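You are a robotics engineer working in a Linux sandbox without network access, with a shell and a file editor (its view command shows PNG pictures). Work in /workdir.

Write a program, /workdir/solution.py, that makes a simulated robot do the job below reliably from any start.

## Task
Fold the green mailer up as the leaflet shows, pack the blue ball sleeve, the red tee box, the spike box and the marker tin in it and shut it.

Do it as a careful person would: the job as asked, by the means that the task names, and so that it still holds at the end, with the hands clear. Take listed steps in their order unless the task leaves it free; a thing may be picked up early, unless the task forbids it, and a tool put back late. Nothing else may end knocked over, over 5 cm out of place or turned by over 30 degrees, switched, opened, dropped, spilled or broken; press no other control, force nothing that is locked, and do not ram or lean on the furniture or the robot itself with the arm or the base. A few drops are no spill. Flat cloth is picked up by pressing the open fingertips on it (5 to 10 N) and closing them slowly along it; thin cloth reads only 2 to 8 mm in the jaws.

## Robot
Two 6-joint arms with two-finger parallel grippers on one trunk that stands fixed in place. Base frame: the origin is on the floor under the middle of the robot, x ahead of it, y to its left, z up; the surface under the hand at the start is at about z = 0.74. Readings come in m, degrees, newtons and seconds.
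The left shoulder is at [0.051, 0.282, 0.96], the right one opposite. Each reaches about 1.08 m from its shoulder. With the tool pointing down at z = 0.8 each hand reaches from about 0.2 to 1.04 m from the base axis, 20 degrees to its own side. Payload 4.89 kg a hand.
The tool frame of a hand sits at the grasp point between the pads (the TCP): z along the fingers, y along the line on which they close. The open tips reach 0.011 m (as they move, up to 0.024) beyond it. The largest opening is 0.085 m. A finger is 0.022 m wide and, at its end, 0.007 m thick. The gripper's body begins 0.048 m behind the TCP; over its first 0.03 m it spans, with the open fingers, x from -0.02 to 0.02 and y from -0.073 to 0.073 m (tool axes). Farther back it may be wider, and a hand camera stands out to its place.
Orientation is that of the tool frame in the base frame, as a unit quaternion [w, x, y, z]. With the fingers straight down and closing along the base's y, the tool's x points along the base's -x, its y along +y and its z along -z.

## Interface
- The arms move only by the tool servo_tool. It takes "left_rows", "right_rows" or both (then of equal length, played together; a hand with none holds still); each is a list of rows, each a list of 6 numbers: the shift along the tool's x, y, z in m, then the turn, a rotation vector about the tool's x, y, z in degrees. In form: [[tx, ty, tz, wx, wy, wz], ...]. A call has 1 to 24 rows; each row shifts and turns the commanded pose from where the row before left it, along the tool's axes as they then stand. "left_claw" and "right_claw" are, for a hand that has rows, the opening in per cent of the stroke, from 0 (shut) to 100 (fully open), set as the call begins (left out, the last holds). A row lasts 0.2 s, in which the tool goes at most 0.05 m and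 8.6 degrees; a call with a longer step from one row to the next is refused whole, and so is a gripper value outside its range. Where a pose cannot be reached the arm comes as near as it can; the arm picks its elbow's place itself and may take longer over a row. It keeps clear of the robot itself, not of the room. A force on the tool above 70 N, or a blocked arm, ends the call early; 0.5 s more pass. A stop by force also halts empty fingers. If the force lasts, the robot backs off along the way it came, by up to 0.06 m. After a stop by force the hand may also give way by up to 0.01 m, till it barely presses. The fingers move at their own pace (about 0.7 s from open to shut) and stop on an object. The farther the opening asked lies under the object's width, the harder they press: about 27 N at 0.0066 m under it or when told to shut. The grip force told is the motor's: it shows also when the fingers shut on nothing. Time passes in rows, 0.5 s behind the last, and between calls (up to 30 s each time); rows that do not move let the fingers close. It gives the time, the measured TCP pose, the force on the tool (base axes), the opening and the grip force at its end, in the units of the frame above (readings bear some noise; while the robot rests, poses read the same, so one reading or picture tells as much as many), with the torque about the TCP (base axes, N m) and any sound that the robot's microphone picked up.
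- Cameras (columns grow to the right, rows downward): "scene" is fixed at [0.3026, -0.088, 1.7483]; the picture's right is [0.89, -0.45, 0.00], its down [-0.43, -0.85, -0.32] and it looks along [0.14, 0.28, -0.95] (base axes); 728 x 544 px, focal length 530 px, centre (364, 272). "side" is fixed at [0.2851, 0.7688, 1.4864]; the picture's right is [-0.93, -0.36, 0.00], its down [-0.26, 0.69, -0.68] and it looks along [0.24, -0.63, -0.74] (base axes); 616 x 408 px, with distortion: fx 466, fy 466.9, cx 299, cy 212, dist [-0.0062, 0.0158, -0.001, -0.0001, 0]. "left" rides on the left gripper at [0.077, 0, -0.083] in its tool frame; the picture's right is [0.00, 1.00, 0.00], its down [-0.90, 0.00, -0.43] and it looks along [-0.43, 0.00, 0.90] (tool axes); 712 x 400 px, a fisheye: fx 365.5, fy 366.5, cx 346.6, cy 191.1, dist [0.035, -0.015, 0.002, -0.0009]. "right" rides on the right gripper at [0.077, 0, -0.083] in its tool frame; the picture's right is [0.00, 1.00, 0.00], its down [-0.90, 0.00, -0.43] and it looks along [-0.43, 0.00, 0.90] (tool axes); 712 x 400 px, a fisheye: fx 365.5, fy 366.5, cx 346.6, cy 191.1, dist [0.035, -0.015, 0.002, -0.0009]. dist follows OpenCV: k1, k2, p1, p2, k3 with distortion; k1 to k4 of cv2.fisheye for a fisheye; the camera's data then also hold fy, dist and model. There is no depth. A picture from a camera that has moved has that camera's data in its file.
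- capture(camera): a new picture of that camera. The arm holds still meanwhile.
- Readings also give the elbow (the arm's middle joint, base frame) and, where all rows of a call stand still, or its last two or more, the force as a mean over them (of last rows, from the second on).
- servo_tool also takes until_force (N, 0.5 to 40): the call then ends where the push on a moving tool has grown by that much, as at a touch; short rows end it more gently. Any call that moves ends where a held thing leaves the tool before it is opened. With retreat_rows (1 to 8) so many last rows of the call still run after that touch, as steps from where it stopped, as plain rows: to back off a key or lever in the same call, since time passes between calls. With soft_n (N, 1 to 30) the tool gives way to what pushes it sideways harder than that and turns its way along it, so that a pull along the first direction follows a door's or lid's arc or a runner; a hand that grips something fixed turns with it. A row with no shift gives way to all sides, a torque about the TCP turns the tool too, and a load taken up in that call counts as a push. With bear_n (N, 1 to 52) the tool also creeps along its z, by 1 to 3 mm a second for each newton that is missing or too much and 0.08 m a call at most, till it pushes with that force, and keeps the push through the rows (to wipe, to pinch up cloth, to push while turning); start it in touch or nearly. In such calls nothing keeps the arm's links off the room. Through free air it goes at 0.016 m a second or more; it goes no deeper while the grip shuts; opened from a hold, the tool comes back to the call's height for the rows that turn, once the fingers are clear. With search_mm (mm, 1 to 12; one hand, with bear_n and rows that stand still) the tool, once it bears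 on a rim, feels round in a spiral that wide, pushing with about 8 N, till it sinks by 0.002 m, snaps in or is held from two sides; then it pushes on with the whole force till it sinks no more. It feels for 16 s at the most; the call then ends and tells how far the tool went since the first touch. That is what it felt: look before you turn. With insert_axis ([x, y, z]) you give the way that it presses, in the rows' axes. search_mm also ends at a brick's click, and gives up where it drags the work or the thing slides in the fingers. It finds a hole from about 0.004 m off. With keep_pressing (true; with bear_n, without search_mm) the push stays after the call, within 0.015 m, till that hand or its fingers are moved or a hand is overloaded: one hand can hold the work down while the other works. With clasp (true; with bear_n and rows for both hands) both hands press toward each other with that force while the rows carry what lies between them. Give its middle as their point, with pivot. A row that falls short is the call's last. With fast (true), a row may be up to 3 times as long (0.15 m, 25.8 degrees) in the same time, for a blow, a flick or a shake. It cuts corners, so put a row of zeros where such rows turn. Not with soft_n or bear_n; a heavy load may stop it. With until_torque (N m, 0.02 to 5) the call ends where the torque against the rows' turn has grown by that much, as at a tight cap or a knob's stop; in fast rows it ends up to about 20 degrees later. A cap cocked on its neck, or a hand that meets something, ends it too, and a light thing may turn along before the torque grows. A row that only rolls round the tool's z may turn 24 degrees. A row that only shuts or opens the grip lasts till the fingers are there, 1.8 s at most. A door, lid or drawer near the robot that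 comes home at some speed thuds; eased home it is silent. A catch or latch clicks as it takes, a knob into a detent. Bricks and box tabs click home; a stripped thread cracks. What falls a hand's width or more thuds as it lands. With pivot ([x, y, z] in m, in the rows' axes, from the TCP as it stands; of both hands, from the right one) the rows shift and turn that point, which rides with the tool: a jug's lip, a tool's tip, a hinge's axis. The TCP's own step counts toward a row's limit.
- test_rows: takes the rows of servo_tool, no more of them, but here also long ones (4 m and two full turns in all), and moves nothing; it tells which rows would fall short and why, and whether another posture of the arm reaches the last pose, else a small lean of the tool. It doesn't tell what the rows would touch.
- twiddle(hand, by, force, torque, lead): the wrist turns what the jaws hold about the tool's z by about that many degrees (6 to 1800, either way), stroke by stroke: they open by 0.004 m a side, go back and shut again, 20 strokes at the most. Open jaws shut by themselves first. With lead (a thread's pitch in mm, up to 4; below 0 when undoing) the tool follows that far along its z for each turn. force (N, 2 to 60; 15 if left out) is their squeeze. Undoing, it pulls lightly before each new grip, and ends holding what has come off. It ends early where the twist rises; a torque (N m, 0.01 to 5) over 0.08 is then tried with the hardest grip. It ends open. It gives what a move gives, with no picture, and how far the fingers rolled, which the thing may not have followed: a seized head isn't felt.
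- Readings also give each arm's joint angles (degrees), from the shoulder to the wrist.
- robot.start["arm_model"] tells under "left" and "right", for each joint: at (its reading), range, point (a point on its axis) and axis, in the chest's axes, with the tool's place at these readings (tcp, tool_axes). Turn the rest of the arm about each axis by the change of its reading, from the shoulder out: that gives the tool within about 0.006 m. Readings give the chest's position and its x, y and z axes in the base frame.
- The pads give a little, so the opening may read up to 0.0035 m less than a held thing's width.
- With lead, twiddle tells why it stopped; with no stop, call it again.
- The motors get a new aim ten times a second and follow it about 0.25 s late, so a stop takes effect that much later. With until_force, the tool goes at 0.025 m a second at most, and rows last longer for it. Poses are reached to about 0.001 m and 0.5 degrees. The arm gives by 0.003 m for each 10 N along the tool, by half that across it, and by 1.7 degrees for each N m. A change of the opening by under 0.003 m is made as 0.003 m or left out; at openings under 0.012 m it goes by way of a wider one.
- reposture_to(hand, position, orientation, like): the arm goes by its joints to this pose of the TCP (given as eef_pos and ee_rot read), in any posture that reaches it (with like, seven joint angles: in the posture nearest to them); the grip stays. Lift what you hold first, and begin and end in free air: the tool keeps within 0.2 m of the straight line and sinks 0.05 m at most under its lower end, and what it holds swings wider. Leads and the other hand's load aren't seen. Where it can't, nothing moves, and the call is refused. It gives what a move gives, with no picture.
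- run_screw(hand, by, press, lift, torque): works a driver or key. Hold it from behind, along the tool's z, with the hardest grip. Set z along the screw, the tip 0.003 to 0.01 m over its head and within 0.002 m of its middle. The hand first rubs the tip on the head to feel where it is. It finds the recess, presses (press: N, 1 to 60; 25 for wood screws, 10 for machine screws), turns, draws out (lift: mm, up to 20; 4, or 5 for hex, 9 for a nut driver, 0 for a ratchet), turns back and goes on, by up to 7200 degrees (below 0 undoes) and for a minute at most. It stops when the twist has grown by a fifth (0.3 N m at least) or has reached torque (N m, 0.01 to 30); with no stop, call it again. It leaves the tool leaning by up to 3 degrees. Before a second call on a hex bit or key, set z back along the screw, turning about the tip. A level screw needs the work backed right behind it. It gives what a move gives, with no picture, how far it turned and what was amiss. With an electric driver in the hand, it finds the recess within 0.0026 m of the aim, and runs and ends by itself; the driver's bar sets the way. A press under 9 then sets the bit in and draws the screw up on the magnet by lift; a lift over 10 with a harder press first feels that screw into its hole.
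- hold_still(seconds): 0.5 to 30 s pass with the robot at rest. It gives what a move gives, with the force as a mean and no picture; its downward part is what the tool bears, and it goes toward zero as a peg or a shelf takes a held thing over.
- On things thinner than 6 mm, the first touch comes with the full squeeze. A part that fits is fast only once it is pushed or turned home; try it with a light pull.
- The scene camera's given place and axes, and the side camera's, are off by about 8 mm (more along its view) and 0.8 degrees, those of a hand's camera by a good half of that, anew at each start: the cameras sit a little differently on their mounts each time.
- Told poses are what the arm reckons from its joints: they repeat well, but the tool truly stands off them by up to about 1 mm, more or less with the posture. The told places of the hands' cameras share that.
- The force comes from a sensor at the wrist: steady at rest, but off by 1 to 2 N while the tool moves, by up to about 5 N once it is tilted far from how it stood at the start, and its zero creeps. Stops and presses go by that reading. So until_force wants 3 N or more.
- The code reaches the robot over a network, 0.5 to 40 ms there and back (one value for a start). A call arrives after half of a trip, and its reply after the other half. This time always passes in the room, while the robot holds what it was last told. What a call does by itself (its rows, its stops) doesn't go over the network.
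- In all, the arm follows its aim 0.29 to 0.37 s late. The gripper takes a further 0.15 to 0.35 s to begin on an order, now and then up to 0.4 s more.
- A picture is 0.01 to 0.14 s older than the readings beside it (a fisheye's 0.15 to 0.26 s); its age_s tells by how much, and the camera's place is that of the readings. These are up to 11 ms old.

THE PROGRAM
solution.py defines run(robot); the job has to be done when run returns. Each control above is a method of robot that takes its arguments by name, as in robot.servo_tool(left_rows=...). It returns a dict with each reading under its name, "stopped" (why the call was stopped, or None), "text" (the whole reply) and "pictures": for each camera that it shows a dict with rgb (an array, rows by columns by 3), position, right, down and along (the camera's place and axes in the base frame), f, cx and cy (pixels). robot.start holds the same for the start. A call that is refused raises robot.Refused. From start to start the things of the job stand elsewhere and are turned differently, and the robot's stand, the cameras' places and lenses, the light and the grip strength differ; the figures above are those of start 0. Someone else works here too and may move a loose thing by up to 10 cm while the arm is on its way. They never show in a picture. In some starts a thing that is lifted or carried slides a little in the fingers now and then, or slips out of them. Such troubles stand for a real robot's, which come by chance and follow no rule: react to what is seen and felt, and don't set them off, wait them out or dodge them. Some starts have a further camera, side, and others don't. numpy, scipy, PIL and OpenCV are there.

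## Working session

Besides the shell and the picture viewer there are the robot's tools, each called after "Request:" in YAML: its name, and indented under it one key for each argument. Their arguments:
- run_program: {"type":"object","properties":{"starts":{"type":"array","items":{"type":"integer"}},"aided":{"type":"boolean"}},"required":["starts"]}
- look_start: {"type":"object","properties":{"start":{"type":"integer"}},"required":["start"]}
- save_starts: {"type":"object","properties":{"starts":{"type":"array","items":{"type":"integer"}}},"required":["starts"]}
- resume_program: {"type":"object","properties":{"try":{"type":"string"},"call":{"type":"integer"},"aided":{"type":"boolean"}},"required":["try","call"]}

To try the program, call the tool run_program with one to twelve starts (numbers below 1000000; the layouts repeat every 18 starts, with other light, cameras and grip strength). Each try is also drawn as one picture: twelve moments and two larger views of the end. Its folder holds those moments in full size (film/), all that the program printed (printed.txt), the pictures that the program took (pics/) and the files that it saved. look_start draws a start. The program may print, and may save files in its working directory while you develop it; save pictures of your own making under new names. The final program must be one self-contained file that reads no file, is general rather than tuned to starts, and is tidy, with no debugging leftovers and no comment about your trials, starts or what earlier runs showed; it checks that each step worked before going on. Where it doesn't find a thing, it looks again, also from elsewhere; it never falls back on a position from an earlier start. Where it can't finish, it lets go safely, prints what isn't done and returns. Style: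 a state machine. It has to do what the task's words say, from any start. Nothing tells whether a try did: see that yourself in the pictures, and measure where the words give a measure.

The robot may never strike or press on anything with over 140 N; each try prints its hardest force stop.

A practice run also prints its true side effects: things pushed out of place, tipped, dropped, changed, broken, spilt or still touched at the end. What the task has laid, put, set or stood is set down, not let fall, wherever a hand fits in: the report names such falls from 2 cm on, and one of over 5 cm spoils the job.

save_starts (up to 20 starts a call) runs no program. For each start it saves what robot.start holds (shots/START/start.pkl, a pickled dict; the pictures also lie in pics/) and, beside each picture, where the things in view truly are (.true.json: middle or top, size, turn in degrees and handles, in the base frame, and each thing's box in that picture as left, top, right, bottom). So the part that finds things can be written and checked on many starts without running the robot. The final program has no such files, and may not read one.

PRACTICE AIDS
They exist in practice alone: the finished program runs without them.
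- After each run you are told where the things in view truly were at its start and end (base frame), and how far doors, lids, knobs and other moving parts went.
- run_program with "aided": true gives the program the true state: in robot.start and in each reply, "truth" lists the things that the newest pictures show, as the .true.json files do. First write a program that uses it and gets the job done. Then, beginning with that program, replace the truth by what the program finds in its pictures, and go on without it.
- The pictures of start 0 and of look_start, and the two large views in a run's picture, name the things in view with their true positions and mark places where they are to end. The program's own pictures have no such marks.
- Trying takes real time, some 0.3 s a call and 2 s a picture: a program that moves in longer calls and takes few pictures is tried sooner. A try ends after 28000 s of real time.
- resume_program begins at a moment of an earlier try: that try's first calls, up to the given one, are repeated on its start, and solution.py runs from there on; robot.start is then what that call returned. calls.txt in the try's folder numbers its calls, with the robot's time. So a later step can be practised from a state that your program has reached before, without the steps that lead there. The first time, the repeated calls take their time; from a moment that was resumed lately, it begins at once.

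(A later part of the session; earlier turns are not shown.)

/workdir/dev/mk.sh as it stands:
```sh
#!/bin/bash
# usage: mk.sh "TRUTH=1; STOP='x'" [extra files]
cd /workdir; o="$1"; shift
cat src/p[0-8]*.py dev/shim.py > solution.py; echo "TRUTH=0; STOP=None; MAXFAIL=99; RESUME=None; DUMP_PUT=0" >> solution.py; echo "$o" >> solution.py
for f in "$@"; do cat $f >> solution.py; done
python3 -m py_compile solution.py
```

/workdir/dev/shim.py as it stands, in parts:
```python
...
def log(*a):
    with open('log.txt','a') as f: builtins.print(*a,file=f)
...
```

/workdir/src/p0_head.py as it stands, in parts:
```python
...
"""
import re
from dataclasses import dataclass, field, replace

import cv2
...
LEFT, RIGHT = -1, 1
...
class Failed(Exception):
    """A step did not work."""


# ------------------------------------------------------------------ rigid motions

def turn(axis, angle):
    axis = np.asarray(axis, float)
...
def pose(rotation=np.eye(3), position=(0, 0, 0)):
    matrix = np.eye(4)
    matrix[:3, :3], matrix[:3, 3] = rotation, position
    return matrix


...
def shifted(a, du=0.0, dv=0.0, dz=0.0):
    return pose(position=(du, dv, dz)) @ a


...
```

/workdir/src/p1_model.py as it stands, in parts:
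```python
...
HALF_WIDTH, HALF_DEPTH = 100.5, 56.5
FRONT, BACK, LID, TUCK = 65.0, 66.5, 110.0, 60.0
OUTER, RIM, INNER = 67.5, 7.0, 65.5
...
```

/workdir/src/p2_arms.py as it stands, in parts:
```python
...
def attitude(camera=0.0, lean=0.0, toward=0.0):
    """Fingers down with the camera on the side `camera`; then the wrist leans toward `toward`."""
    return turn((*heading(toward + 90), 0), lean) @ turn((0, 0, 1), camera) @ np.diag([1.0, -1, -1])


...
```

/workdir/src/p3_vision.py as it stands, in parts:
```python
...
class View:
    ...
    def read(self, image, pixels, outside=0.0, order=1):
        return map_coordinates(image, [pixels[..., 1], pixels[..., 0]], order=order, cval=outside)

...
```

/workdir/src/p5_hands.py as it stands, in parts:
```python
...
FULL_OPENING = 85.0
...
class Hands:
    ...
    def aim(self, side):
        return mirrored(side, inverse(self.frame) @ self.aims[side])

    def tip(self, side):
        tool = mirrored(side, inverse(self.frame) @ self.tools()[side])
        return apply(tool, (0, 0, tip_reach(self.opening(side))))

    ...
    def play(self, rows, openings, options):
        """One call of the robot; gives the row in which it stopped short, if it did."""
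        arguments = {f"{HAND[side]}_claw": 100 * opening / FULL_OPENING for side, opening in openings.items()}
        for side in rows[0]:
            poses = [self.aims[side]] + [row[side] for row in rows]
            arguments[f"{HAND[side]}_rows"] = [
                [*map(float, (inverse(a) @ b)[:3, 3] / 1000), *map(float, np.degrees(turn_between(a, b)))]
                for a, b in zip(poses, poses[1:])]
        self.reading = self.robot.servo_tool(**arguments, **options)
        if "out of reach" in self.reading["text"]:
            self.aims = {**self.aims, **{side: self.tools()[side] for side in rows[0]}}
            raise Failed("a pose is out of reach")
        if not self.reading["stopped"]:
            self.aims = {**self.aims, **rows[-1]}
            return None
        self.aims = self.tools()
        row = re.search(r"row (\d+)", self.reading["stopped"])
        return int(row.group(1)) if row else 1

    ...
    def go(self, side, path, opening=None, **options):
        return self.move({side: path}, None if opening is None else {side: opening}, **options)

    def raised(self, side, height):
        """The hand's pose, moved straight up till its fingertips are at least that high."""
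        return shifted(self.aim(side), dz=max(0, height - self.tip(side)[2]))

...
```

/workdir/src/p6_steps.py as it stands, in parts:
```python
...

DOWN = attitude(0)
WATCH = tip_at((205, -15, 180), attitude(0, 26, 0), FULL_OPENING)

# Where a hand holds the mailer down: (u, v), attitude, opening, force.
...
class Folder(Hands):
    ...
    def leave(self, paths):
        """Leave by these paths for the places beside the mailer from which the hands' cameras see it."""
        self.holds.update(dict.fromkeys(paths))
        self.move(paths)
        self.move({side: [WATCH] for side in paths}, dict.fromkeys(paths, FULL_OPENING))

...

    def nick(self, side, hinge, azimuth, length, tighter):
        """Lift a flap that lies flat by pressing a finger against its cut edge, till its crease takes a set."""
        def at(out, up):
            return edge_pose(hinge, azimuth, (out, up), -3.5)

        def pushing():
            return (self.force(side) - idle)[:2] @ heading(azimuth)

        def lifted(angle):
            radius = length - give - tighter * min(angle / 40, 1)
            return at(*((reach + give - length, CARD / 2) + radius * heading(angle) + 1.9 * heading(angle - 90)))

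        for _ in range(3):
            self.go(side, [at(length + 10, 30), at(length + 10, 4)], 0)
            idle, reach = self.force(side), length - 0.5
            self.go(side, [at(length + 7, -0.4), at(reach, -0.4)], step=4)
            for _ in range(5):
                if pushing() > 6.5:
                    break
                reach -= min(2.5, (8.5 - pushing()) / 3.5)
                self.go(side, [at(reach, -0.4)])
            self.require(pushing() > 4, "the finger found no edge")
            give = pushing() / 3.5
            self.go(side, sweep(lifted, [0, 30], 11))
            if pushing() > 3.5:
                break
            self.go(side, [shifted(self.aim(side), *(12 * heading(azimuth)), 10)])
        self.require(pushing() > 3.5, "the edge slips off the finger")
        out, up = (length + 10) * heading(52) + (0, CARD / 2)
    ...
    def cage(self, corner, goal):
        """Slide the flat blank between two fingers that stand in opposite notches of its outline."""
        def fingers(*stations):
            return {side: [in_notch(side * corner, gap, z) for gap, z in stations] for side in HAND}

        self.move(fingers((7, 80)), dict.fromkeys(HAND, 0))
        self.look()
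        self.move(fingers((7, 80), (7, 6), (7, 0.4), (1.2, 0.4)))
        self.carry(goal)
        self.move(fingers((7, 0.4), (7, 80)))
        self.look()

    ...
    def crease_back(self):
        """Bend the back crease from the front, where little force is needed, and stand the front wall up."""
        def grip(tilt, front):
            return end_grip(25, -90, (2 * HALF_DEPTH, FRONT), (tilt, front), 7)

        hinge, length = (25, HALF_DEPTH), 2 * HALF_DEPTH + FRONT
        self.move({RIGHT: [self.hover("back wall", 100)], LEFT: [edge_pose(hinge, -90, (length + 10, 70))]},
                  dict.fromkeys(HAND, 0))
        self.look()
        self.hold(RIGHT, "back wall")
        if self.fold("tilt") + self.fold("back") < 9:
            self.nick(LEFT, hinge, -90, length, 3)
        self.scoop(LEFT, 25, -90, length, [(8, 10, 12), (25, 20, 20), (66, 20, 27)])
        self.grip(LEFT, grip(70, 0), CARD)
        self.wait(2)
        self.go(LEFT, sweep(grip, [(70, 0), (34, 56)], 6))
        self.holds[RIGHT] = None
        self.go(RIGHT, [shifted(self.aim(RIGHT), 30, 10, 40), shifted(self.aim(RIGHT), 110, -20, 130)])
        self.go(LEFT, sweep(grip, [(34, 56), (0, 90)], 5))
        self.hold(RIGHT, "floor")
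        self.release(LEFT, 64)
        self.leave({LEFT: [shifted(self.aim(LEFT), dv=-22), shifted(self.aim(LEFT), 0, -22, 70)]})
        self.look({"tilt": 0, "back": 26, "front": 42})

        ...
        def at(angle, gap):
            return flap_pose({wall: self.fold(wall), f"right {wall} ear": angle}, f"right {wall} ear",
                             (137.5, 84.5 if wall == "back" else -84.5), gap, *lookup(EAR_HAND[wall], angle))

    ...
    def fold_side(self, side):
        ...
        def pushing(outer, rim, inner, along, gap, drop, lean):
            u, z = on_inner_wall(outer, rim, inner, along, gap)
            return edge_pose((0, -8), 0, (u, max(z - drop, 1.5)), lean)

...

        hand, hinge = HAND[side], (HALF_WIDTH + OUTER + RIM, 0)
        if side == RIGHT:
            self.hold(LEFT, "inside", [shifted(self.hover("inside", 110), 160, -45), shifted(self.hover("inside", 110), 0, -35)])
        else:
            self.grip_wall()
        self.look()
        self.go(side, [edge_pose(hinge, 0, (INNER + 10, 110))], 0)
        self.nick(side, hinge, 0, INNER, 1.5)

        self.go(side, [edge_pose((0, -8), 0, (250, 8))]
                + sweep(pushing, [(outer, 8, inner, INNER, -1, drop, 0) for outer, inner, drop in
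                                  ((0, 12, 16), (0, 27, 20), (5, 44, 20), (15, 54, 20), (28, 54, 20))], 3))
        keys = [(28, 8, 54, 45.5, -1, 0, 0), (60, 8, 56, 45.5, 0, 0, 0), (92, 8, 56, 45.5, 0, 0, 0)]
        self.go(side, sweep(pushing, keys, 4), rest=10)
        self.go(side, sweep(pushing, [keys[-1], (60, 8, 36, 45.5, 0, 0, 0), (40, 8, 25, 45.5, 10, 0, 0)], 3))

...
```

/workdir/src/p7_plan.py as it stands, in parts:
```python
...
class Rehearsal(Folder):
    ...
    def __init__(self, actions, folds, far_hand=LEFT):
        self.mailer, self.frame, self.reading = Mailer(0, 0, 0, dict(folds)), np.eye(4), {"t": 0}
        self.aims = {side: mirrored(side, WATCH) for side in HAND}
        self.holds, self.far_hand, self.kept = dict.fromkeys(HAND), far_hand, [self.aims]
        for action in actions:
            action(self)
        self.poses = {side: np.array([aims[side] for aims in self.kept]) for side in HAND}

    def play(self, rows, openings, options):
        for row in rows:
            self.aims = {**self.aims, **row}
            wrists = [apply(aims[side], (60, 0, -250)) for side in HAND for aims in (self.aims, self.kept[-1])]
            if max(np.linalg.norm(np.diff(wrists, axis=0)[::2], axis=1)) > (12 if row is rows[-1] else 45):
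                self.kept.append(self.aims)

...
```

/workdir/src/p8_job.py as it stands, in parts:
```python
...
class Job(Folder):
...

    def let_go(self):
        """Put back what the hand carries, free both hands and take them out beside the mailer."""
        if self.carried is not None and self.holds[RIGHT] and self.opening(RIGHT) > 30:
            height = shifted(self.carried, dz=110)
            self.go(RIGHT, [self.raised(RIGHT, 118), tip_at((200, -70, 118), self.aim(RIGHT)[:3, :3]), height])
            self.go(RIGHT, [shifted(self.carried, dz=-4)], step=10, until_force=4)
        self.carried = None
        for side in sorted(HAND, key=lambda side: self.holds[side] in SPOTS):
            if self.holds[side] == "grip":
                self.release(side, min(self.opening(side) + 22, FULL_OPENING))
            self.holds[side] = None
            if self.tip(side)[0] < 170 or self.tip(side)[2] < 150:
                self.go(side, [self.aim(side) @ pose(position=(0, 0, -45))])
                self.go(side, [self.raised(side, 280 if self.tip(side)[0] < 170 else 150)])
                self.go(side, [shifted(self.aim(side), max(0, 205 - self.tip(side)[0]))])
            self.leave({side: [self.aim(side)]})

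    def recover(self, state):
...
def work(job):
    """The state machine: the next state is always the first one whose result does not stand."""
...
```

```bash
cd /workdir; python3 - <<'EOF'
import re
def sub(f,a,b,n=1):
    s=open(f).read(); assert s.count(a)>=1,(f,a); open(f,'w').write(s.replace(a,b) if n==0 else s.replace(a,b,n))
f='src/p6_steps.py'
sub(f,'''    def nick(self, side, hinge, azimuth, length, tighter):''','''    def nick(self, side, hinge, azimuth, length, tighter):''')
sub(f,'''(out, up), -3.5)''','''(out, up), -2.5)''')
sub(f,'''radius = length - give - tighter * min(angle / 40, 1)''','''radius = length - give - tighter * min(angle / 2.7, 1) - min(angle / 40, 1)''')
sub(f,'''[at(length + 7, -0.4), at(reach, -0.4)], step=4)''','''[at(length + 7, SKIM), at(reach, SKIM)], step=3)''')
sub(f,'''self.go(side, [at(reach, -0.4)])''','''self.go(side, [at(reach, SKIM)])''')
sub(f,'''                if pushing() > 6.5:
                    break
                reach -= min(2.5, (8.5 - pushing()) / 3.5)''','''                if pushing() > 6:
                    break
                reach -= min(2.5, (8 - pushing()) / 3.5)''')
sub(f,'''self.nick(LEFT, hinge, -90, length, 3)''','''self.nick(LEFT, hinge, -90, length, 2)''')
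sub(f,'''self.nick(side, hinge, 0, INNER, 1.5)''','''self.nick(side, hinge, 0, INNER, 1)''')
sub(f,'''(7, 6), (7, 0.4), (1.2, 0.4)))''','''(7, 6), (7, 3), (7, SKIM), (1.2, SKIM)))''')
sub(f,'''fingers((7, 0.4), (7, 80))''','''fingers((7, SKIM), (7, 80))''')
sub(f,'''DOWN = attitude(0)
''','''DOWN = attitude(0)
SKIM = 0.9  # the height of a fingertip that clears the table and still meets the edge of flat card
''')
sub(f,'hinge, length = (25, HALF_DEPTH), 2 * HALF_DEPTH + FRONT','hinge, length = (15, HALF_DEPTH), 2 * HALF_DEPTH + FRONT')
f='src/p7_plan.py'
sub(f,'far_hand, [self.aims]','far_hand, []')
sub(f,'''        for row in rows:
            self.aims = {**self.aims, **row}
''','''        if not self.kept:
            self.kept.append({**self.aims, **rows[-1]})
            rows = rows[-1:]
        for row in rows:
            self.aims = {**self.aims, **row}
''')
f='src/p8_job.py'
sub(f,'''            if self.tip(side)[0] < 170 or self.tip(side)[2] < 150:
                self.go(side, [self.aim(side) @ pose(position=(0, 0, -45))])
                self.go(side, [self.raised(side, 280 if self.tip(side)[0] < 170 else 150)])
                self.go(side, [shifted(self.aim(side), max(0, 205 - self.tip(side)[0]))])
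            self.leave({side: [self.aim(side)]})
''','''            if self.tip(side)[0] < 170 or self.tip(side)[2] < 150:
                self.as_far_as_possible(side, self.aim(side) @ pose(position=(0, 0, -45)))
                self.as_far_as_possible(side, self.raised(side, 280 if self.tip(side)[0] < 170 else 150))
                self.as_far_as_possible(side, shifted(self.aim(side), max(0, 205 - self.tip(side)[0])))
            self.as_far_as_possible(side, WATCH, FULL_OPENING)
''')
sub(f,'''    def let_go(self):''','''    def as_far_as_possible(self, side, tool, opening=None):
        with suppress(OutOfReach):
            self.go(side, [tool], opening)

    def let_go(self):''')
sub('src/p0_head.py','import re\n','import re\nfrom contextlib import suppress\n')
sub('src/p0_head.py','''    """A step did not work."""
''','''    """A step did not work."""


class OutOfReach(Failed):
    """The arm came only as near to a pose as it could."""
''')
sub('src/p5_hands.py','raise Failed("a pose is out of reach")','raise OutOfReach("a pose is out of reach")')
EOF
cat dev/v6.py; python3 dev/v6.py a 9 10 3 0 2>&1 | tail -20
```

```text
exec(open('/workdir/dev/tabs.py').read())
class Dry(Job):
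    def __init__(s,m,T): s.mailer,s.table,s.made,s.log=m,T,set(),[]
    def cage(s,c,g): s.log.append('cage %d (%.0f %.0f %.0f)'%(c,g.x,g.y,g.yaw)); s.mailer=g
    def slide(s,c,g): s.log.append('slide %d (%.0f %.0f %.0f)'%(c,g.x,g.y,g.yaw)); s.mailer=g
ims=[]
for st in map(int,sys.argv[2:]):
    v,m,P,b,T=table_of(st); J=Dry(m,T); t0=time.time(); J.place_blank(); g=J.mailer; fh=J.far_hand
    A=Rehearsal([STATES[n].action for n in FIRST_FOLDS],{},fh); J.log.append('%d %s'%(fh,np.round(hand_margins(T,g.frame,A.poses)))); t1=time.time()
    J.mailer=replace(g,folds=A.mailer.folds); J.place_tray(); h=J.mailer
    B=Rehearsal([STATES[n].action for n in LATER_STEPS],A.mailer.folds); J.log.append('%s'%np.round(hand_margins(T,h.frame,B.poses)))
    print(st,'(%.0f %.0f %.0f)'%(m.x,m.y,m.yaw),*J.log,'%.0fs %.0fs'%(t1-t0,time.time()-t1),flush=True)
    im=np.clip(plan_view(v,GRID)[0],0,255).astype(np.uint8); im[~plan_view(v,GRID)[1]]//=4
    for mm,col in ((g,(255,0,0)),(h,(0,0,255))):
        for n,f in mm.frames().items(): cv2.polylines(im,[np.round(cells(apply(f,EDGES[n][0]))).astype(np.int32)],True,col)
    ims.append(im[::-1,::-1][50:,70:370])
np.save('/tmp/%s.npy'%sys.argv[1],np.array(ims))
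9 (763 110 -166) cage 1 (724 181 -132) 1 [19. 17. 17.] slide -1 (689 109 -93) slide -1 (680 97 -92) [ 8. 16. 10.] 6s 7s
10 (710 194 -117) cage -1 (595 232 -102) -1 [28. 52. 63.] [42. 16. 38.] 6s 3s
3 (351 245 -109) cage -1 (454 221 -117) -1 [28. 52. 25.] slide -1 (456 255 -120) [44. 13. 25.] 6s 5s
0 (406 247 -118) cage -1 (462 242 -118) -1 [28. 52. 50.] slide -1 (456 257 -122) [42. 11. 25.] 6s 5s
```

```bash
cd /workdir; dev/mk.sh "TRUTH=0; MAXFAIL=3; DUMP_PUT=1"
```

```text
(no output)
```

Request:
run_program:
  starts: [4,6,9,10,13,15]
  aided: true

```text
start 4: the program ran to its end; ended at 197 s after 165 calls; force stops 0; side effects: none; picture: runs/054_start4/film.png
truly, at the start (base frame, m): green mailer middle [0.429, 0.252, 0.741], turned -90.0 degrees; blue ball sleeve middle [0.549, -0.045, 0.772], turned -19.0 degrees; green mailer inside top [0.433, 0.252, 0.743], turned -90.0 degrees; red tee box middle [0.524, -0.119, 0.76], turned -19.0 degrees; spike box middle [0.457, -0.178, 0.762], turned -19.0 degrees; marker tin middle [0.543, -0.207, 0.759], turned -19.0 degrees; prize goods board middle [0.524, -0.119, 0.744], turned -19.0 degrees; green mailer back wall middle [0.519, 0.252, 0.741], turned to -0.0 degrees (shut 90.0, open 0.0); green mailer right back ear middle [0.518, 0.13, 0.741], turned to 0.0 degrees (shut 90.0, open 0.0); green mailer lid middle [0.608, 0.253, 0.741], turned to -0.0 degrees (shut 90.0, open 0.0); green mailer right lid wing middle [0.608, 0.138, 0.741], turned to 0.0 degrees (shut 90.0, open 0.0); green mailer right outer wall middle [0.43, 0.118, 0.741], turned to -0.0 degrees (shut 90.0, open 0.0); green mailer right wall top middle [0.43, 0.081, 0.741], turned to 0.0 degrees (shut 90.0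, open 0.0); green mailer left back ear middle [0.517, 0.375, 0.741], turned to 0.0 degrees (shut 90.0, open 0.0); green mailer tuck flap middle [0.692, 0.253, 0.741], turned to -0.0 degrees (shut 90.0, open 0.0); green mailer right inner wall middle [0.43, 0.044, 0.741], turned to 0.0 degrees (shut 90.0, open 0.0)
truly, at the end (base frame, m): green mailer middle [0.46, 0.222, 0.743], turned -109.0 degrees; blue ball sleeve middle [0.549, -0.045, 0.772], turned -19.0 degrees; green mailer inside top [0.464, 0.221, 0.744], turned -109.0 degrees; red tee box middle [0.524, -0.119, 0.76], turned -19.0 degrees; spike box middle [0.457, -0.178, 0.762], turned -19.0 degrees; marker tin middle [0.543, -0.207, 0.759], turned -19.0 degrees; green mailer left inner wall middle [0.528, 0.418, 0.743], turned to 0.1 degrees (shut 90.0, open 0.0); green mailer right inner wall middle [0.392, 0.026, 0.743], turned to 0.1 degrees (shut 90.0, open 0.0); green mailer left wall top middle [0.516, 0.384, 0.743], turned to -0.2 degrees (shut 90.0, open 0.0); green mailer right wall top middle [0.404, 0.06, 0.743], turned to -0.1 degrees (shut 90.0, open 0.0); green mailer left outer wall middle [0.504, 0.349, 0.743], turned to 0.0 degrees (shut 90.0, open 0.0); green mailer right outer wall middle [0.416, 0.095, 0.743], turned to 0.1 degrees (shut 90.0, open 0.0); green mailer left front ear middle [0.416, 0.367, 0.744], turned to -0.1 degrees (shut 90.0, open 0.0); green mailer right front ear middle [0.336, 0.135, 0.744], turned to -0.1 degrees (shut 90.0, open 0.0); green mailer right back ear middle [0.503, 0.077, 0.742], turned to 0.1 degrees (shut 90.0, open 0.0); green mailer left back ear middle [0.584, 0.309, 0.742], turned to 0.1 degrees (shut 90.0, open 0.0)
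truly, parts that move: green mailer back wall turns from 90 (shut) to 0 (open) degrees: -0 at the start, -0 to 1.1 on the way, 1.1 at the end; green mailer right back ear turns from 90 (shut) to 0 (open) degrees: 0 at the start, 0 to 0.1 on the way, 0.1 at the end; green mailer lid turns from 90 (shut) to 0 (open) degrees: -0 at the start, -0 to 0.2 on the way, 0 at the end; green mailer right lid wing turns from 90 (shut) to 0 (open) degrees: 0 at the start, 0 to 0.2 on the way, 0.2 at the end; green mailer right outer wall turns from 90 (shut) to 0 (open) degrees: -0 at the start, -0 to 0.3 on the way, 0.1 at the end; green mailer right wall top turns from 90 (shut) to 0 (open) degrees: 0 at the start, -0.1 to 0 on the way, -0.1 at the end; green mailer left back ear turns from 90 (shut) to 0 (open) degrees: 0 at the start, 0 to 0.1 on the way, 0.1 at the end; green mailer tuck flap turns from 90 (shut) to 0 (open) degrees: -0 at the start, -0 to -0 on the way, -0 at the end
crease the back: the edge slips off the finger
crease the back: the edge slips off the finger
crease the back: the edge slips off the finger

start 6: the program ran to its end; ended at 173 s after 132 calls; force stops 0; side effects: none; picture: runs/054_start6/film.png
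truly, at the start (base frame, m): green mailer middle [0.471, 0.28, 0.741], turned -88.0 degrees; blue ball sleeve middle [0.587, -0.055, 0.772], turned -59.0 degrees; green mailer inside top [0.475, 0.281, 0.743], turned -88.0 degrees; red tee box middle [0.52, -0.095, 0.76], turned -59.0 degrees; spike box middle [0.431, -0.096, 0.762], turned -59.0 degrees; marker tin middle [0.478, -0.174, 0.759], turned -59.0 degrees; green mailer left lid wing middle [0.645, 0.402, 0.741], turned to 0.0 degrees (shut 90.0, open 0.0); green mailer left back ear middle [0.555, 0.406, 0.741], turned to 0.0 degrees (shut 90.0, open 0.0); green mailer lid middle [0.649, 0.288, 0.741], turned to -0.0 degrees (shut 90.0, open 0.0); green mailer tuck flap middle [0.734, 0.291, 0.741], turned to -0.0 degrees (shut 90.0, open 0.0); green mailer back wall middle [0.561, 0.284, 0.741], turned to -0.0 degrees (shut 90.0, open 0.0); green mailer left outer wall middle [0.466, 0.415, 0.741], turned to -0.0 degrees (shut 90.0, open 0.0); green mailer left wall top middle [0.464, 0.452, 0.741], turned to 0.0 degrees (shut 90.0, open 0.0); green mailer left inner wall middle [0.463, 0.488, 0.741], turned to 0.0 degrees (shut 90.0, open 0.0); prize goods board middle [0.52, -0.095, 0.744], turned -59.0 degrees; green mailer right lid wing middle [0.654, 0.173, 0.741], turned to 0.0 degrees (shut 90.0, open 0.0)
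truly, at the end (base frame, m): green mailer middle [0.479, 0.28, 0.742], turned -89.0 degrees; blue ball sleeve middle [0.587, -0.055, 0.772], turned -59.0 degrees; green mailer inside top [0.483, 0.28, 0.743], turned -89.0 degrees; red tee box middle [0.52, -0.095, 0.76], turned -59.0 degrees; spike box middle [0.431, -0.096, 0.762], turned -59.0 degrees; marker tin middle [0.478, -0.174, 0.759], turned -59.0 degrees; green mailer right inner wall middle [0.481, 0.073, 0.742], turned to 0.0 degrees (shut 90.0, open 0.0); green mailer left inner wall middle [0.477, 0.488, 0.742], turned to -0.0 degrees (shut 90.0, open 0.0); green mailer right wall top middle [0.481, 0.109, 0.742], turned to -0.0 degrees (shut 90.0, open 0.0); green mailer left wall top middle [0.477, 0.452, 0.742], turned to -0.1 degrees (shut 90.0, open 0.0); green mailer right outer wall middle [0.48, 0.146, 0.742], turned to 0.0 degrees (shut 90.0, open 0.0); green mailer left outer wall middle [0.477, 0.415, 0.742], turned to 0.0 degrees (shut 90.0, open 0.0); green mailer right front ear middle [0.392, 0.157, 0.742], turned to -0.1 degrees (shut 90.0, open 0.0); green mailer left front ear middle [0.389, 0.402, 0.742], turned to -0.1 degrees (shut 90.0, open 0.0); green mailer right back ear middle [0.569, 0.159, 0.742], turned to 0.1 degrees (shut 90.0, open 0.0); green mailer left back ear middle [0.566, 0.404, 0.742], turned to 0.1 degrees (shut 90.0, open 0.0)
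truly, parts that move: green mailer left lid wing turns from 90 (shut) to 0 (open) degrees: 0 at the start, 0 to 0.1 on the way, 0.1 at the end; green mailer left back ear turns from 90 (shut) to 0 (open) degrees: 0 at the start, 0 to 0.1 on the way, 0.1 at the end; green mailer lid turns from 90 (shut) to 0 (open) degrees: -0 at the start, -0 to 0.2 on the way, 0.1 at the end; green mailer tuck flap turns from 90 (shut) to 0 (open) degrees: -0 at the start, -0 to -0 on the way, -0 at the end; green mailer back wall turns from 90 (shut) to 0 (open) degrees: -0 at the start, -0 to 0.3 on the way, 0.3 at the end; green mailer left outer wall turns from 90 (shut) to 0 (open) degrees: -0 at the start, -0 to 0.1 on the way, 0 at the end; green mailer left wall top turns from 90 (shut) to 0 (open) degrees: 0 at the start, -0.1 to 0 on the way, -0.1 at the end; green mailer left inner wall turns from 90 (shut) to 0 (open) degrees: 0 at the start, 0 to 0 on the way, -0 at the end
crease the back: the edge slips off the finger
crease the back: the edge slips off the finger
crease the back: the edge slips off the finger

start 9: the program ran to its end; ended at 208 s after 166 calls; force stops 0; side effects: none; picture: runs/054_start9/film.png
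truly, at the start (base frame, m): green mailer middle [0.772, 0.101, 0.741], turned -166.0 degrees; blue ball sleeve middle [0.442, -0.01, 0.772], turned 36.0 degrees; green mailer inside top [0.773, 0.097, 0.743], turned -166.0 degrees; red tee box middle [0.488, -0.073, 0.76], turned 36.0 degrees; spike box middle [0.498, -0.161, 0.762], turned 36.0 degrees; marker tin middle [0.571, -0.107, 0.759], turned 36.0 degrees; green mailer right front ear middle [0.631, 0.156, 0.741], turned to -0.0 degrees (shut 90.0, open 0.0); green mailer right inner wall middle [0.571, 0.049, 0.741], turned to 0.0 degrees (shut 90.0, open 0.0); green mailer right wall top middle [0.606, 0.058, 0.741], turned to 0.0 degrees (shut 90.0, open 0.0); green mailer right outer wall middle [0.641, 0.067, 0.741], turned to -0.0 degrees (shut 90.0, open 0.0); green mailer front wall middle [0.749, 0.188, 0.741], turned to 0.0 degrees (shut 90.0, open 0.0); green mailer right back ear middle [0.675, -0.016, 0.741], turned to 0.0 degrees (shut 90.0, open 0.0); prize goods board middle [0.488, -0.073, 0.744], turned 36.0 degrees; green mailer back wall middle [0.794, 0.013, 0.741], turned to -0.0 degrees (shut 90.0, open 0.0); green mailer right lid wing middle [0.706, -0.101, 0.741], turned to 0.0 degrees (shut 90.0, open 0.0); green mailer left front ear middle [0.868, 0.217, 0.741], turned to -0.0 degrees (shut 90.0, open 0.0)
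truly, at the end (base frame, m): green mailer middle [0.73, 0.178, 0.742], turned -133.0 degrees; blue ball sleeve middle [0.442, -0.01, 0.772], turned 36.0 degrees; green mailer inside top [0.733, 0.175, 0.743], turned -133.0 degrees; red tee box middle [0.488, -0.073, 0.76], turned 36.0 degrees; spike box middle [0.498, -0.161, 0.762], turned 36.0 degrees; marker tin middle [0.571, -0.107, 0.759], turned 36.0 degrees; green mailer left inner wall middle [0.873, 0.329, 0.742], turned to -0.0 degrees (shut 90.0, open 0.0); green mailer right inner wall middle [0.587, 0.027, 0.742], turned to -0.0 degrees (shut 90.0, open 0.0); green mailer left wall top middle [0.848, 0.303, 0.742], turned to 0.0 degrees (shut 90.0, open 0.0); green mailer right wall top middle [0.612, 0.054, 0.742], turned to 0.3 degrees (shut 90.0, open 0.0); green mailer left outer wall middle [0.822, 0.276, 0.742], turned to 0.0 degrees (shut 90.0, open 0.0); green mailer right outer wall middle [0.637, 0.081, 0.742], turned to -0.0 degrees (shut 90.0, open 0.0); green mailer left front ear middle [0.75, 0.328, 0.742], turned to -0.0 degrees (shut 90.0, open 0.0); green mailer right front ear middle [0.581, 0.15, 0.742], turned to -0.0 degrees (shut 90.0, open 0.0); green mailer right back ear middle [0.71, 0.028, 0.742], turned to 0.2 degrees (shut 90.0, open 0.0); prize goods board middle [0.488, -0.073, 0.744], turned 36.0 degrees
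truly, parts that move: green mailer right front ear turns from 90 (shut) to 0 (open) degrees: -0 at the start, -0.1 to -0 on the way, -0 at the end; green mailer right inner wall turns from 90 (shut) to 0 (open) degrees: 0 at the start, 0 to 0 on the way, -0 at the end; green mailer right wall top turns from 90 (shut) to 0 (open) degrees: 0 at the start, 0 to 0.4 on the way, 0.3 at the end; green mailer right outer wall turns from 90 (shut) to 0 (open) degrees: -0 at the start, -0 to 0.4 on the way, -0 at the end; green mailer front wall turns from 90 (shut) to 0 (open) degrees: 0 at the start, -0.6 to 0.8 on the way, 0.2 at the end; green mailer right back ear turns from 90 (shut) to 0 (open) degrees: 0 at the start, 0 to 0.2 on the way, 0.2 at the end; green mailer back wall turns from 90 (shut) to 0 (open) degrees: -0 at the start, -0 to 0.2 on the way, -0 at the end; green mailer right lid wing turns from 90 (shut) to 0 (open) degrees: 0 at the start, 0 to 0.2 on the way, 0.2 at the end
crease the back: the edge slips off the finger
crease the back: the edge slips off the finger
crease the back: the edge slips off the finger

start 10: the program ran to its end; ended at 191 s after 153 calls; force stops 0; side effects: none; picture: runs/054_start10/film.png
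truly, at the start (base frame, m): green mailer middle [0.714, 0.184, 0.741], turned -117.0 degrees; blue ball sleeve middle [0.801, -0.135, 0.772], turned -75.0 degrees; green mailer inside top [0.717, 0.182, 0.743], turned -117.0 degrees; red tee box middle [0.726, -0.155, 0.76], turned -75.0 degrees; spike box middle [0.64, -0.131, 0.762], turned -75.0 degrees; marker tin middle [0.663, -0.219, 0.759], turned -75.0 degrees; green mailer left front ear middle [0.69, 0.334, 0.741], turned to -0.0 degrees (shut 90.0, open 0.0); green mailer left outer wall middle [0.774, 0.304, 0.741], turned to -0.0 degrees (shut 90.0, open 0.0); green mailer front wall middle [0.634, 0.225, 0.741], turned to 0.0 degrees (shut 90.0, open 0.0); green mailer left wall top middle [0.791, 0.337, 0.741], turned to 0.0 degrees (shut 90.0, open 0.0); green mailer left inner wall middle [0.807, 0.369, 0.741], turned to 0.0 degrees (shut 90.0, open 0.0); green mailer left back ear middle [0.848, 0.253, 0.741], turned to 0.0 degrees (shut 90.0, open 0.0); green mailer back wall middle [0.794, 0.143, 0.741], turned to -0.0 degrees (shut 90.0, open 0.0); green mailer right front ear middle [0.579, 0.115, 0.741], turned to -0.0 degrees (shut 90.0, open 0.0); green mailer right outer wall middle [0.653, 0.064, 0.741], turned to -0.0 degrees (shut 90.0, open 0.0); green mailer left lid wing middle [0.924, 0.205, 0.741], turned to 0.0 degrees (shut 90.0, open 0.0)
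truly, at the end (base frame, m): green mailer middle [0.606, 0.22, 0.742], turned -101.0 degrees; blue ball sleeve middle [0.801, -0.135, 0.772], turned -75.0 degrees; green mailer inside top [0.609, 0.219, 0.743], turned -101.0 degrees; red tee box middle [0.726, -0.155, 0.76], turned -75.0 degrees; spike box middle [0.64, -0.131, 0.762], turned -75.0 degrees; marker tin middle [0.663, -0.219, 0.759], turned -75.0 degrees; green mailer left inner wall middle [0.646, 0.423, 0.742], turned to -0.0 degrees (shut 90.0, open 0.0); green mailer right inner wall middle [0.565, 0.016, 0.742], turned to -0.0 degrees (shut 90.0, open 0.0); green mailer right wall top middle [0.572, 0.052, 0.742], turned to -0.0 degrees (shut 90.0, open 0.0); green mailer left wall top middle [0.639, 0.388, 0.742], turned to -0.0 degrees (shut 90.0, open 0.0); green mailer right outer wall middle [0.58, 0.088, 0.742], turned to 0.0 degrees (shut 90.0, open 0.0); green mailer left outer wall middle [0.632, 0.352, 0.742], turned to 0.0 degrees (shut 90.0, open 0.0); green mailer left front ear middle [0.542, 0.357, 0.742], turned to 0.0 degrees (shut 90.0, open 0.0); green mailer right front ear middle [0.495, 0.117, 0.742], turned to 0.0 degrees (shut 90.0, open 0.0); green mailer right back ear middle [0.669, 0.082, 0.742], turned to 0.1 degrees (shut 90.0, open 0.0); green mailer left back ear middle [0.716, 0.323, 0.742], turned to 0.1 degrees (shut 90.0, open 0.0)
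truly, parts that move: green mailer left front ear turns from 90 (shut) to 0 (open) degrees: -0 at the start, -0.1 to 0.1 on the way, 0 at the end; green mailer left outer wall turns from 90 (shut) to 0 (open) degrees: -0 at the start, -0 to 0.2 on the way, 0 at the end; green mailer front wall turns from 90 (shut) to 0 (open) degrees: 0 at the start, -0.5 to 1 on the way, -0.4 at the end; green mailer left wall top turns from 90 (shut) to 0 (open) degrees: 0 at the start, 0 to 0.1 on the way, -0 at the end; green mailer left inner wall turns from 90 (shut) to 0 (open) degrees: 0 at the start, 0 to 0 on the way, -0 at the end; green mailer left back ear turns from 90 (shut) to 0 (open) degrees: 0 at the start, 0 to 0.1 on the way, 0.1 at the end; green mailer back wall turns from 90 (shut) to 0 (open) degrees: -0 at the start, -0 to 0.2 on the way, 0.1 at the end; green mailer right front ear turns from 90 (shut) to 0 (open) degrees: -0 at the start, -0.1 to -0 on the way, 0 at the end
crease the back: the edge slips off the finger
crease the back: the edge slips off the finger
crease the back: the edge slips off the finger

start 13: the program ran to its end; ended at 411 s after 276 calls; force stops 0; side effects: none; picture: runs/054_start13/film.png
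truly, at the start (base frame, m): green mailer middle [0.419, 0.223, 0.741], turned -110.0 degrees; blue ball sleeve middle [0.458, -0.159, 0.772], turned -93.0 degrees; green mailer inside top [0.423, 0.222, 0.743], turned -110.0 degrees; red tee box middle [0.38, -0.155, 0.76], turned -93.0 degrees; spike box middle [0.306, -0.106, 0.762], turned -93.0 degrees; marker tin middle [0.3, -0.197, 0.759], turned -93.0 degrees; green mailer lid middle [0.587, 0.163, 0.741], turned to -0.0 degrees (shut 90.0, open 0.0); green mailer back wall middle [0.504, 0.193, 0.741], turned to -0.0 degrees (shut 90.0, open 0.0); green mailer left lid wing middle [0.625, 0.271, 0.741], turned to 0.0 degrees (shut 90.0, open 0.0); green mailer left back ear middle [0.544, 0.309, 0.741], turned to 0.0 degrees (shut 90.0, open 0.0); green mailer tuck flap middle [0.667, 0.135, 0.741], turned to -0.0 degrees (shut 90.0, open 0.0); prize goods board middle [0.38, -0.155, 0.744], turned -93.0 degrees; green mailer right lid wing middle [0.549, 0.056, 0.741], turned to 0.0 degrees (shut 90.0, open 0.0); green mailer left outer wall middle [0.464, 0.35, 0.741], turned to -0.0 degrees (shut 90.0, open 0.0); green mailer right back ear middle [0.462, 0.078, 0.741], turned to 0.0 degrees (shut 90.0, open 0.0); mailer leaflet middle [0.846, 0.133, 0.873], turned -87.0 degrees
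truly, at the end (base frame, m): green mailer middle [0.457, 0.229, 0.741], turned -126.0 degrees; blue ball sleeve middle [0.458, -0.159, 0.772], turned -93.0 degrees; green mailer inside top [0.461, 0.227, 0.743], turned -126.0 degrees; red tee box middle [0.38, -0.155, 0.76], turned -93.0 degrees; spike box middle [0.306, -0.106, 0.762], turned -93.0 degrees; marker tin middle [0.3, -0.197, 0.759], turned -93.0 degrees; green mailer right lid wing middle [0.474, 0.076, 0.853], turned to -0.8 degrees (shut 90.0, open 0.0); green mailer left lid wing middle [0.609, 0.26, 0.853], turned to 0.1 degrees (shut 90.0, open 0.0); green mailer left inner wall middle [0.58, 0.397, 0.742], turned to 0.3 degrees (shut 90.0, open 0.0); green mailer right inner wall middle [0.335, 0.062, 0.742], turned to 0.4 degrees (shut 90.0, open 0.0); green mailer left wall top middle [0.559, 0.368, 0.742], turned to -0.4 degrees (shut 90.0, open 0.0); green mailer right wall top middle [0.356, 0.091, 0.742], turned to -0.5 degrees (shut 90.0, open 0.0); green mailer right front ear middle [0.375, 0.172, 0.774], turned to 95.5 degrees (shut 90.0, open 0.0); green mailer left front ear middle [0.488, 0.326, 0.774], turned to 92.9 degrees (shut 90.0, open 0.0); green mailer right back ear middle [0.435, 0.126, 0.78], turned to 91.7 degrees (shut 90.0, open 0.0); green mailer left back ear middle [0.549, 0.283, 0.78], turned to 90.2 degrees (shut 90.0, open 0.0)
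truly, parts that move: green mailer lid turns from 90 (shut) to 0 (open) degrees: -0 at the start, -27 to 8.6 on the way, -10.5 at the end; green mailer back wall turns from 90 (shut) to 0 (open) degrees: -0 at the start, -0 to 149.1 on the way, 71.8 at the end; green mailer left lid wing turns from 90 (shut) to 0 (open) degrees: 0 at the start, 0 to 0.1 on the way, 0.1 at the end; green mailer left back ear turns from 90 (shut) to 0 (open) degrees: 0 at the start, -14.3 to 152.5 on the way, 90.2 at the end; green mailer tuck flap turns from 90 (shut) to 0 (open) degrees: -0 at the start, -38 to 2.6 on the way, 1.6 at the end; green mailer right lid wing turns from 90 (shut) to 0 (open) degrees: 0 at the start, -0.9 to 0.2 on the way, -0.8 at the end; green mailer left outer wall turns from 90 (shut) to 0 (open) degrees: -0 at the start, -0.5 to 1.7 on the way, 0 at the end; green mailer right back ear turns from 90 (shut) to 0 (open) degrees: 0 at the start, -31.5 to 155.4 on the way, 91.7 at the end
crease the back: the edge slips off the finger
crease the back: the finger found no edge
square the walls: it did not hold

start 15: the program ran to its end; ended at 346 s after 219 calls; force stops 0; side effects: none; picture: runs/054_start15/film.png
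truly, at the start (base frame, m): green mailer middle [0.433, 0.178, 0.741], turned -137.0 degrees; blue ball sleeve middle [0.485, -0.169, 0.772], turned -98.0 degrees; green mailer inside top [0.435, 0.175, 0.743], turned -137.0 degrees; red tee box middle [0.408, -0.158, 0.76], turned -98.0 degrees; spike box middle [0.338, -0.102, 0.762], turned -98.0 degrees; marker tin middle [0.325, -0.192, 0.759], turned -98.0 degrees; prize goods board middle [0.408, -0.158, 0.744], turned -98.0 degrees; green mailer left back ear middle [0.583, 0.197, 0.741], turned to 0.0 degrees (shut 90.0, open 0.0); green mailer back wall middle [0.494, 0.112, 0.741], turned to -0.0 degrees (shut 90.0, open 0.0); green mailer left outer wall middle [0.531, 0.27, 0.741], turned to -0.0 degrees (shut 90.0, open 0.0); green mailer left wall top middle [0.558, 0.295, 0.741], turned to 0.0 degrees (shut 90.0, open 0.0); green mailer left lid wing middle [0.638, 0.126, 0.741], turned to 0.0 degrees (shut 90.0, open 0.0); green mailer lid middle [0.555, 0.048, 0.741], turned to -0.0 degrees (shut 90.0, open 0.0); green mailer left inner wall middle [0.584, 0.32, 0.741], turned to 0.0 degrees (shut 90.0, open 0.0); green mailer left front ear middle [0.461, 0.326, 0.741], turned to -0.0 degrees (shut 90.0, open 0.0); green mailer front wall middle [0.371, 0.243, 0.741], turned to 0.0 degrees (shut 90.0, open 0.0)
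truly, at the end (base frame, m): green mailer middle [0.446, 0.23, 0.741], turned -116.0 degrees; blue ball sleeve middle [0.485, -0.169, 0.772], turned -98.0 degrees; green mailer inside top [0.449, 0.228, 0.743], turned -116.0 degrees; red tee box middle [0.408, -0.158, 0.76], turned -98.0 degrees; spike box middle [0.338, -0.102, 0.762], turned -98.0 degrees; marker tin middle [0.325, -0.192, 0.759], turned -98.0 degrees; green mailer left lid wing middle [0.585, 0.288, 0.855], turned to 0.1 degrees (shut 90.0, open 0.0); green mailer right lid wing middle [0.484, 0.083, 0.855], turned to -0.1 degrees (shut 90.0, open 0.0); green mailer left inner wall middle [0.537, 0.416, 0.742], turned to 0.4 degrees (shut 90.0, open 0.0); green mailer right inner wall middle [0.354, 0.043, 0.742], turned to 0.3 degrees (shut 90.0, open 0.0); green mailer left wall top middle [0.521, 0.383, 0.742], turned to -0.5 degrees (shut 90.0, open 0.0); green mailer right wall top middle [0.37, 0.076, 0.742], turned to -0.4 degrees (shut 90.0, open 0.0); green mailer left front ear middle [0.459, 0.33, 0.775], turned to 93.9 degrees (shut 90.0, open 0.0); green mailer right front ear middle [0.374, 0.158, 0.775], turned to 94.9 degrees (shut 90.0, open 0.0); green mailer left back ear middle [0.526, 0.299, 0.779], turned to 90.2 degrees (shut 90.0, open 0.0); green mailer right back ear middle [0.44, 0.124, 0.779], turned to 90.4 degrees (shut 90.0, open 0.0)
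truly, parts that move: green mailer left back ear turns from 90 (shut) to 0 (open) degrees: 0 at the start, -14.8 to 152.3 on the way, 90.2 at the end; green mailer back wall turns from 90 (shut) to 0 (open) degrees: -0 at the start, -0 to 149.3 on the way, 73.7 at the end; green mailer left outer wall turns from 90 (shut) to 0 (open) degrees: -0 at the start, -0.5 to 1.6 on the way, 0 at the end; green mailer left wall top turns from 90 (shut) to 0 (open) degrees: 0 at the start, -0.5 to 1.1 on the way, -0.5 at the end; green mailer left lid wing turns from 90 (shut) to 0 (open) degrees: 0 at the start, 0 to 0.1 on the way, 0.1 at the end; green mailer lid turns from 90 (shut) to 0 (open) degrees: -0 at the start, -25.9 to 8.6 on the way, -9.5 at the end; green mailer left inner wall turns from 90 (shut) to 0 (open) degrees: 0 at the start, 0 to 0.7 on the way, 0.4 at the end; green mailer left front ear turns from 90 (shut) to 0 (open) degrees: -0 at the start, -27.8 to 158.7 on the way, 93.9 at the end
square the walls: it did not hold
square the walls: it did not hold
square the walls: it did not hold
```

```bash
cd /workdir; cat > dev/sum.sh <<'EOF'
#!/bin/bash
# short summary of runs: failures and ends
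for d in /workdir/runs/$1_start*; do echo "== $(basename $d)"; awk '/^=====/{st=$0} /^!!/{print substr(st,7) " -> " substr($0,4,150)} /^END/{print substr(st,7) " " $0} /Traceback|Error/{print}' $d/log.txt; done
EOF
chmod +x dev/sum.sh; dev/sum.sh 054
```

```text
== 054_start10
crease the back #27 t30 -> crease the back: the edge slips off the finger
crease the back #68 t82 -> crease the back: the edge slips off the finger
crease the back #112 t138 -> crease the back: the edge slips off the finger
place the blank #153 t191 END t191
== 054_start13
crease the back #27 t28 -> crease the back: the edge slips off the finger
crease the back #69 t82 -> crease the back: the finger found no edge
square the walls #257 t390 -> square the walls: it did not hold
place the tray #276 t411 END t411
== 054_start15
square the walls #154 t262 -> square the walls: it did not hold
square the walls #173 t284 -> square the walls: it did not hold
square the walls #196 t315 -> square the walls: it did not hold
place the tray #219 t346 END t346
== 054_start4
crease the back #39 t40 -> crease the back: the edge slips off the finger
crease the back #83 t94 -> crease the back: the edge slips off the finger
crease the back #123 t145 -> crease the back: the edge slips off the finger
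place the blank #165 t197 END t197
== 054_start6
crease the back #15 t13 -> crease the back: the edge slips off the finger
crease the back #53 t67 -> crease the back: the edge slips off the finger
crease the back #93 t120 -> crease the back: the edge slips off the finger
place the blank #132 t172 END t172
== 054_start9
crease the back #27 t32 -> crease the back: the edge slips off the finger
crease the back #78 t97 -> crease the back: the edge slips off the finger
crease the back #127 t159 -> crease the back: the edge slips off the finger
place the blank #166 t208 END t208
```

```bash
cd /workdir; for s in 6 10 15 13; do grep " nick " runs/054_start$s/log.txt | head -14 | cut -c1-110; echo; done
```

```text
#26 t30 nick L(15.5 -143.0 4.6) F(0.2 0.2 0.7) w0.0 | 2 -1 2 y-0 t0 (r17)
#27 t32 nick L(15.2 -134.4 1.2) F(1.6 -5.8 0.6) w0.0 | 1 0 2 y-0 t0 (r16)
#28 t35 nick L(15.3 -106.5 87.2) F(-0.4 0.1 -0.1) w0.0 | 1 2 2 y-0 t0 (r15)
#29 t36 nick L(15.6 -119.3 97.0) F(0.0 -0.1 -0.1) w0.0 | 1 2 2 y-0 t0 (r15)
#30 t37 nick L(15.4 -142.2 4.5) F(0.4 0.4 0.6) w0.0 | 1 2 2 y-0 t0 (r14)
#31 t39 nick L(15.3 -132.8 1.4) F(0.3 -3.7 -0.1) w0.0 | 1 2 2 y-0 t0 (r15)
#32 t40 nick L(15.3 -132.9 1.2) F(2.2 -5.8 0.4) w0.0 | 1 2 2 y-0 t0 (r15)
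#33 t43 nick L(15.9 -105.6 87.7) F(0.2 0.1 0.3) w0.0 | 1 2 2 y-0 t0 (r15)
#34 t44 nick L(15.4 -117.9 96.9) F(0.2 0.1 0.1) w0.0 | 1 2 2 y-0 t0 (r15)
#35 t45 nick L(15.1 -142.4 4.4) F(-0.2 0.2 0.4) w0.0 | 1 2 2 y-0 t0 (r15)
#36 t47 nick L(15.2 -132.4 1.0) F(-0.6 -3.1 0.4) w0.0 | 1 2 2 y-0 t0 (r15)
#37 t48 nick L(15.0 -132.4 1.0) F(1.3 -5.9 1.0) w0.0 | 1 2 2 y-0 t0 (r15)
#38 t50 nick L(15.2 -105.2 87.4) F(-0.0 0.3 0.1) w0.0 | 1 2 2 y-0 t0 (r15)
#39 t51 nick L(15.4 -117.2 97.3) F(-0.3 -0.1 -0.1) w0.0 | 1 2 2 y-0 t0 (r15)

#38 t44 nick L(14.5 -142.3 5.1) F(-0.7 0.4 0.1) w0.0 | 1 1 2 y0 t0 (r18)
#39 t46 nick L(14.5 -133.1 1.6) F(-0.6 -4.9 0.4) w0.0 | 1 1 2 y0 t0 (r17)
#40 t47 nick L(14.5 -132.8 1.6) F(0.5 -6.4 0.5) w0.0 | 1 1 2 y0 t0 (r16)
#41 t50 nick L(14.7 -106.4 87.5) F(0.0 0.3 -0.3) w0.0 | 1 2 1 y0 t0 (r16)
#42 t50 nick L(14.5 -118.3 97.2) F(-0.0 -0.2 -0.6) w0.0 | 1 2 1 y0 t0 (r15)
#43 t52 nick L(15.0 -142.1 4.9) F(-0.2 0.1 0.5) w0.0 | 1 2 1 y0 t0 (r16)
#44 t53 nick L(14.8 -132.0 1.8) F(0.1 -0.4 0.3) w0.0 | 1 2 1 y0 t0 (r16)
#45 t54 nick L(14.8 -132.0 1.6) F(1.6 -5.2 0.0) w0.0 | 1 2 2 y0 t0 (r16)
#46 t55 nick L(15.0 -131.5 1.2) F(1.5 -8.6 0.4) w0.0 | 1 3 1 y0 t0 (r15)
#47 t58 nick L(14.4 -103.7 86.9) F(0.1 -0.3 -0.7) w0.0 | 0 4 2 y0 t0 (r16)
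#48 t59 nick L(14.8 -116.5 97.1) F(0.0 0.3 -0.3) w0.0 | 0 4 2 y0 t0 (r16)
#49 t60 nick L(14.1 -142.2 4.6) F(-0.7 -0.7 0.3) w0.0 | 0 4 2 y0 t0 (r16)
#50 t62 nick L(14.5 -131.4 1.5) F(-0.4 -0.0 -0.3) w0.0 | 0 4 2 y0 t0 (r16)
#51 t62 nick L(14.1 -130.5 1.9) F(0.0 -3.6 0.3) w0.0 | 0 4 2 y0 t0 (r16)

#25 t28 nick L(14.6 -142.7 5.7) F(-0.5 -0.5 0.5) w0.0 | 0 1 2 y-0 t0 (r17)
#26 t30 nick L(14.5 -133.1 1.8) F(-0.7 -4.1 -0.4) w0.0 | 0 1 2 y-0 t0 (r17)
#27 t31 nick L(15.0 -132.5 1.7) F(0.7 -7.6 0.2) w0.0 | -1 2 2 y-0 t0 (r16)
#28 t34 nick L(14.7 -106.0 87.8) F(-0.6 -0.5 -1.0) w0.0 | 0 3 1 y-0 t0 (r17)
#29 t35 nick L(14.6 -117.9 97.6) F(-0.5 -0.1 -0.9) w0.0 | 0 3 1 y-0 t0 (r16)
#30 t36 nick L(14.5 -142.0 5.1) F(-0.2 -0.4 -0.2) w0.0 | 0 3 1 y-0 t0 (r17)
#31 t38 nick L(14.6 -131.6 1.9) F(0.1 -1.3 -0.3) w0.0 | 0 3 1 y-0 t0 (r16)
#32 t39 nick L(14.7 -131.5 1.9) F(0.5 -5.8 -0.1) w0.0 | 0 3 1 y-0 t0 (r16)
#33 t40 nick L(14.8 -131.3 1.7) F(1.1 -10.2 -0.1) w0.0 | -1 3 2 y-0 t0 (r16)
#34 t42 nick L(14.8 -107.2 87.9) F(1.1 -10.2 2.8) w0.0 ba=25 fr=10 | -1 9 26 y-0 t25 (r17)
#35 t46 nick L(14.4 -145.6 150.7) F(-0.4 -0.4 -0.3) w0.0 ba=11 fr=0 Rou=2 | -1 4 12 y-0 t11 (r17)

#38 t43 nick L(14.1 -142.4 6.0) F(0.2 0.1 0.4) w0.0 | 1 1 2 y-0 t0 (r19)
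#39 t45 nick L(13.7 -133.1 2.2) F(0.3 -4.1 0.0) w0.0 | 1 1 2 y-0 t0 (r20)
#40 t46 nick L(13.9 -132.7 2.1) F(0.2 -5.3 0.1) w0.0 | 0 2 2 y-0 t0 (r19)
#41 t47 nick L(14.3 -131.9 1.9) F(0.3 -6.7 0.4) w0.0 | -0 3 2 y-0 t0 (r18)
#42 t50 nick L(14.2 -105.4 88.2) F(0.6 -0.6 -0.1) w0.0 | -0 3 2 y-0 t0 (r18)
#43 t50 nick L(14.8 -117.0 98.7) F(0.6 0.2 0.0) w0.0 | -0 3 2 y-0 t0 (r19)
#44 t52 nick L(14.1 -142.0 6.0) F(0.0 -0.1 1.0) w0.0 | -0 3 2 y-0 t0 (r20)
#45 t53 nick L(14.5 -131.7 2.8) F(0.9 -0.3 0.3) w0.0 | -0 3 2 y-0 t0 (r21)
#46 t54 nick L(14.0 -131.4 2.9) F(0.7 -5.3 0.2) w0.0 | -0 3 2 y-0 t0 (r20)
#47 t55 nick L(14.3 -130.8 2.6) F(1.0 -8.0 0.6) w0.0 | -1 4 2 y-1 t0 (r20)
#48 t58 nick L(14.4 -103.9 88.4) F(0.5 -0.0 0.0) w0.0 | -1 4 2 y-1 t0 (r20)
#49 t59 nick L(14.0 -115.4 98.0) F(0.3 0.5 0.1) w0.0 | -1 4 2 y-1 t0 (r20)
#50 t60 nick L(13.8 -142.4 6.3) F(0.4 0.2 0.7) w0.0 | -1 4 2 y-1 t0 (r21)
#51 t62 nick L(14.2 -131.7 2.6) F(0.1 -0.7 -0.1) w0.0 | -1 4 2 y-1 t0 (r20)
```

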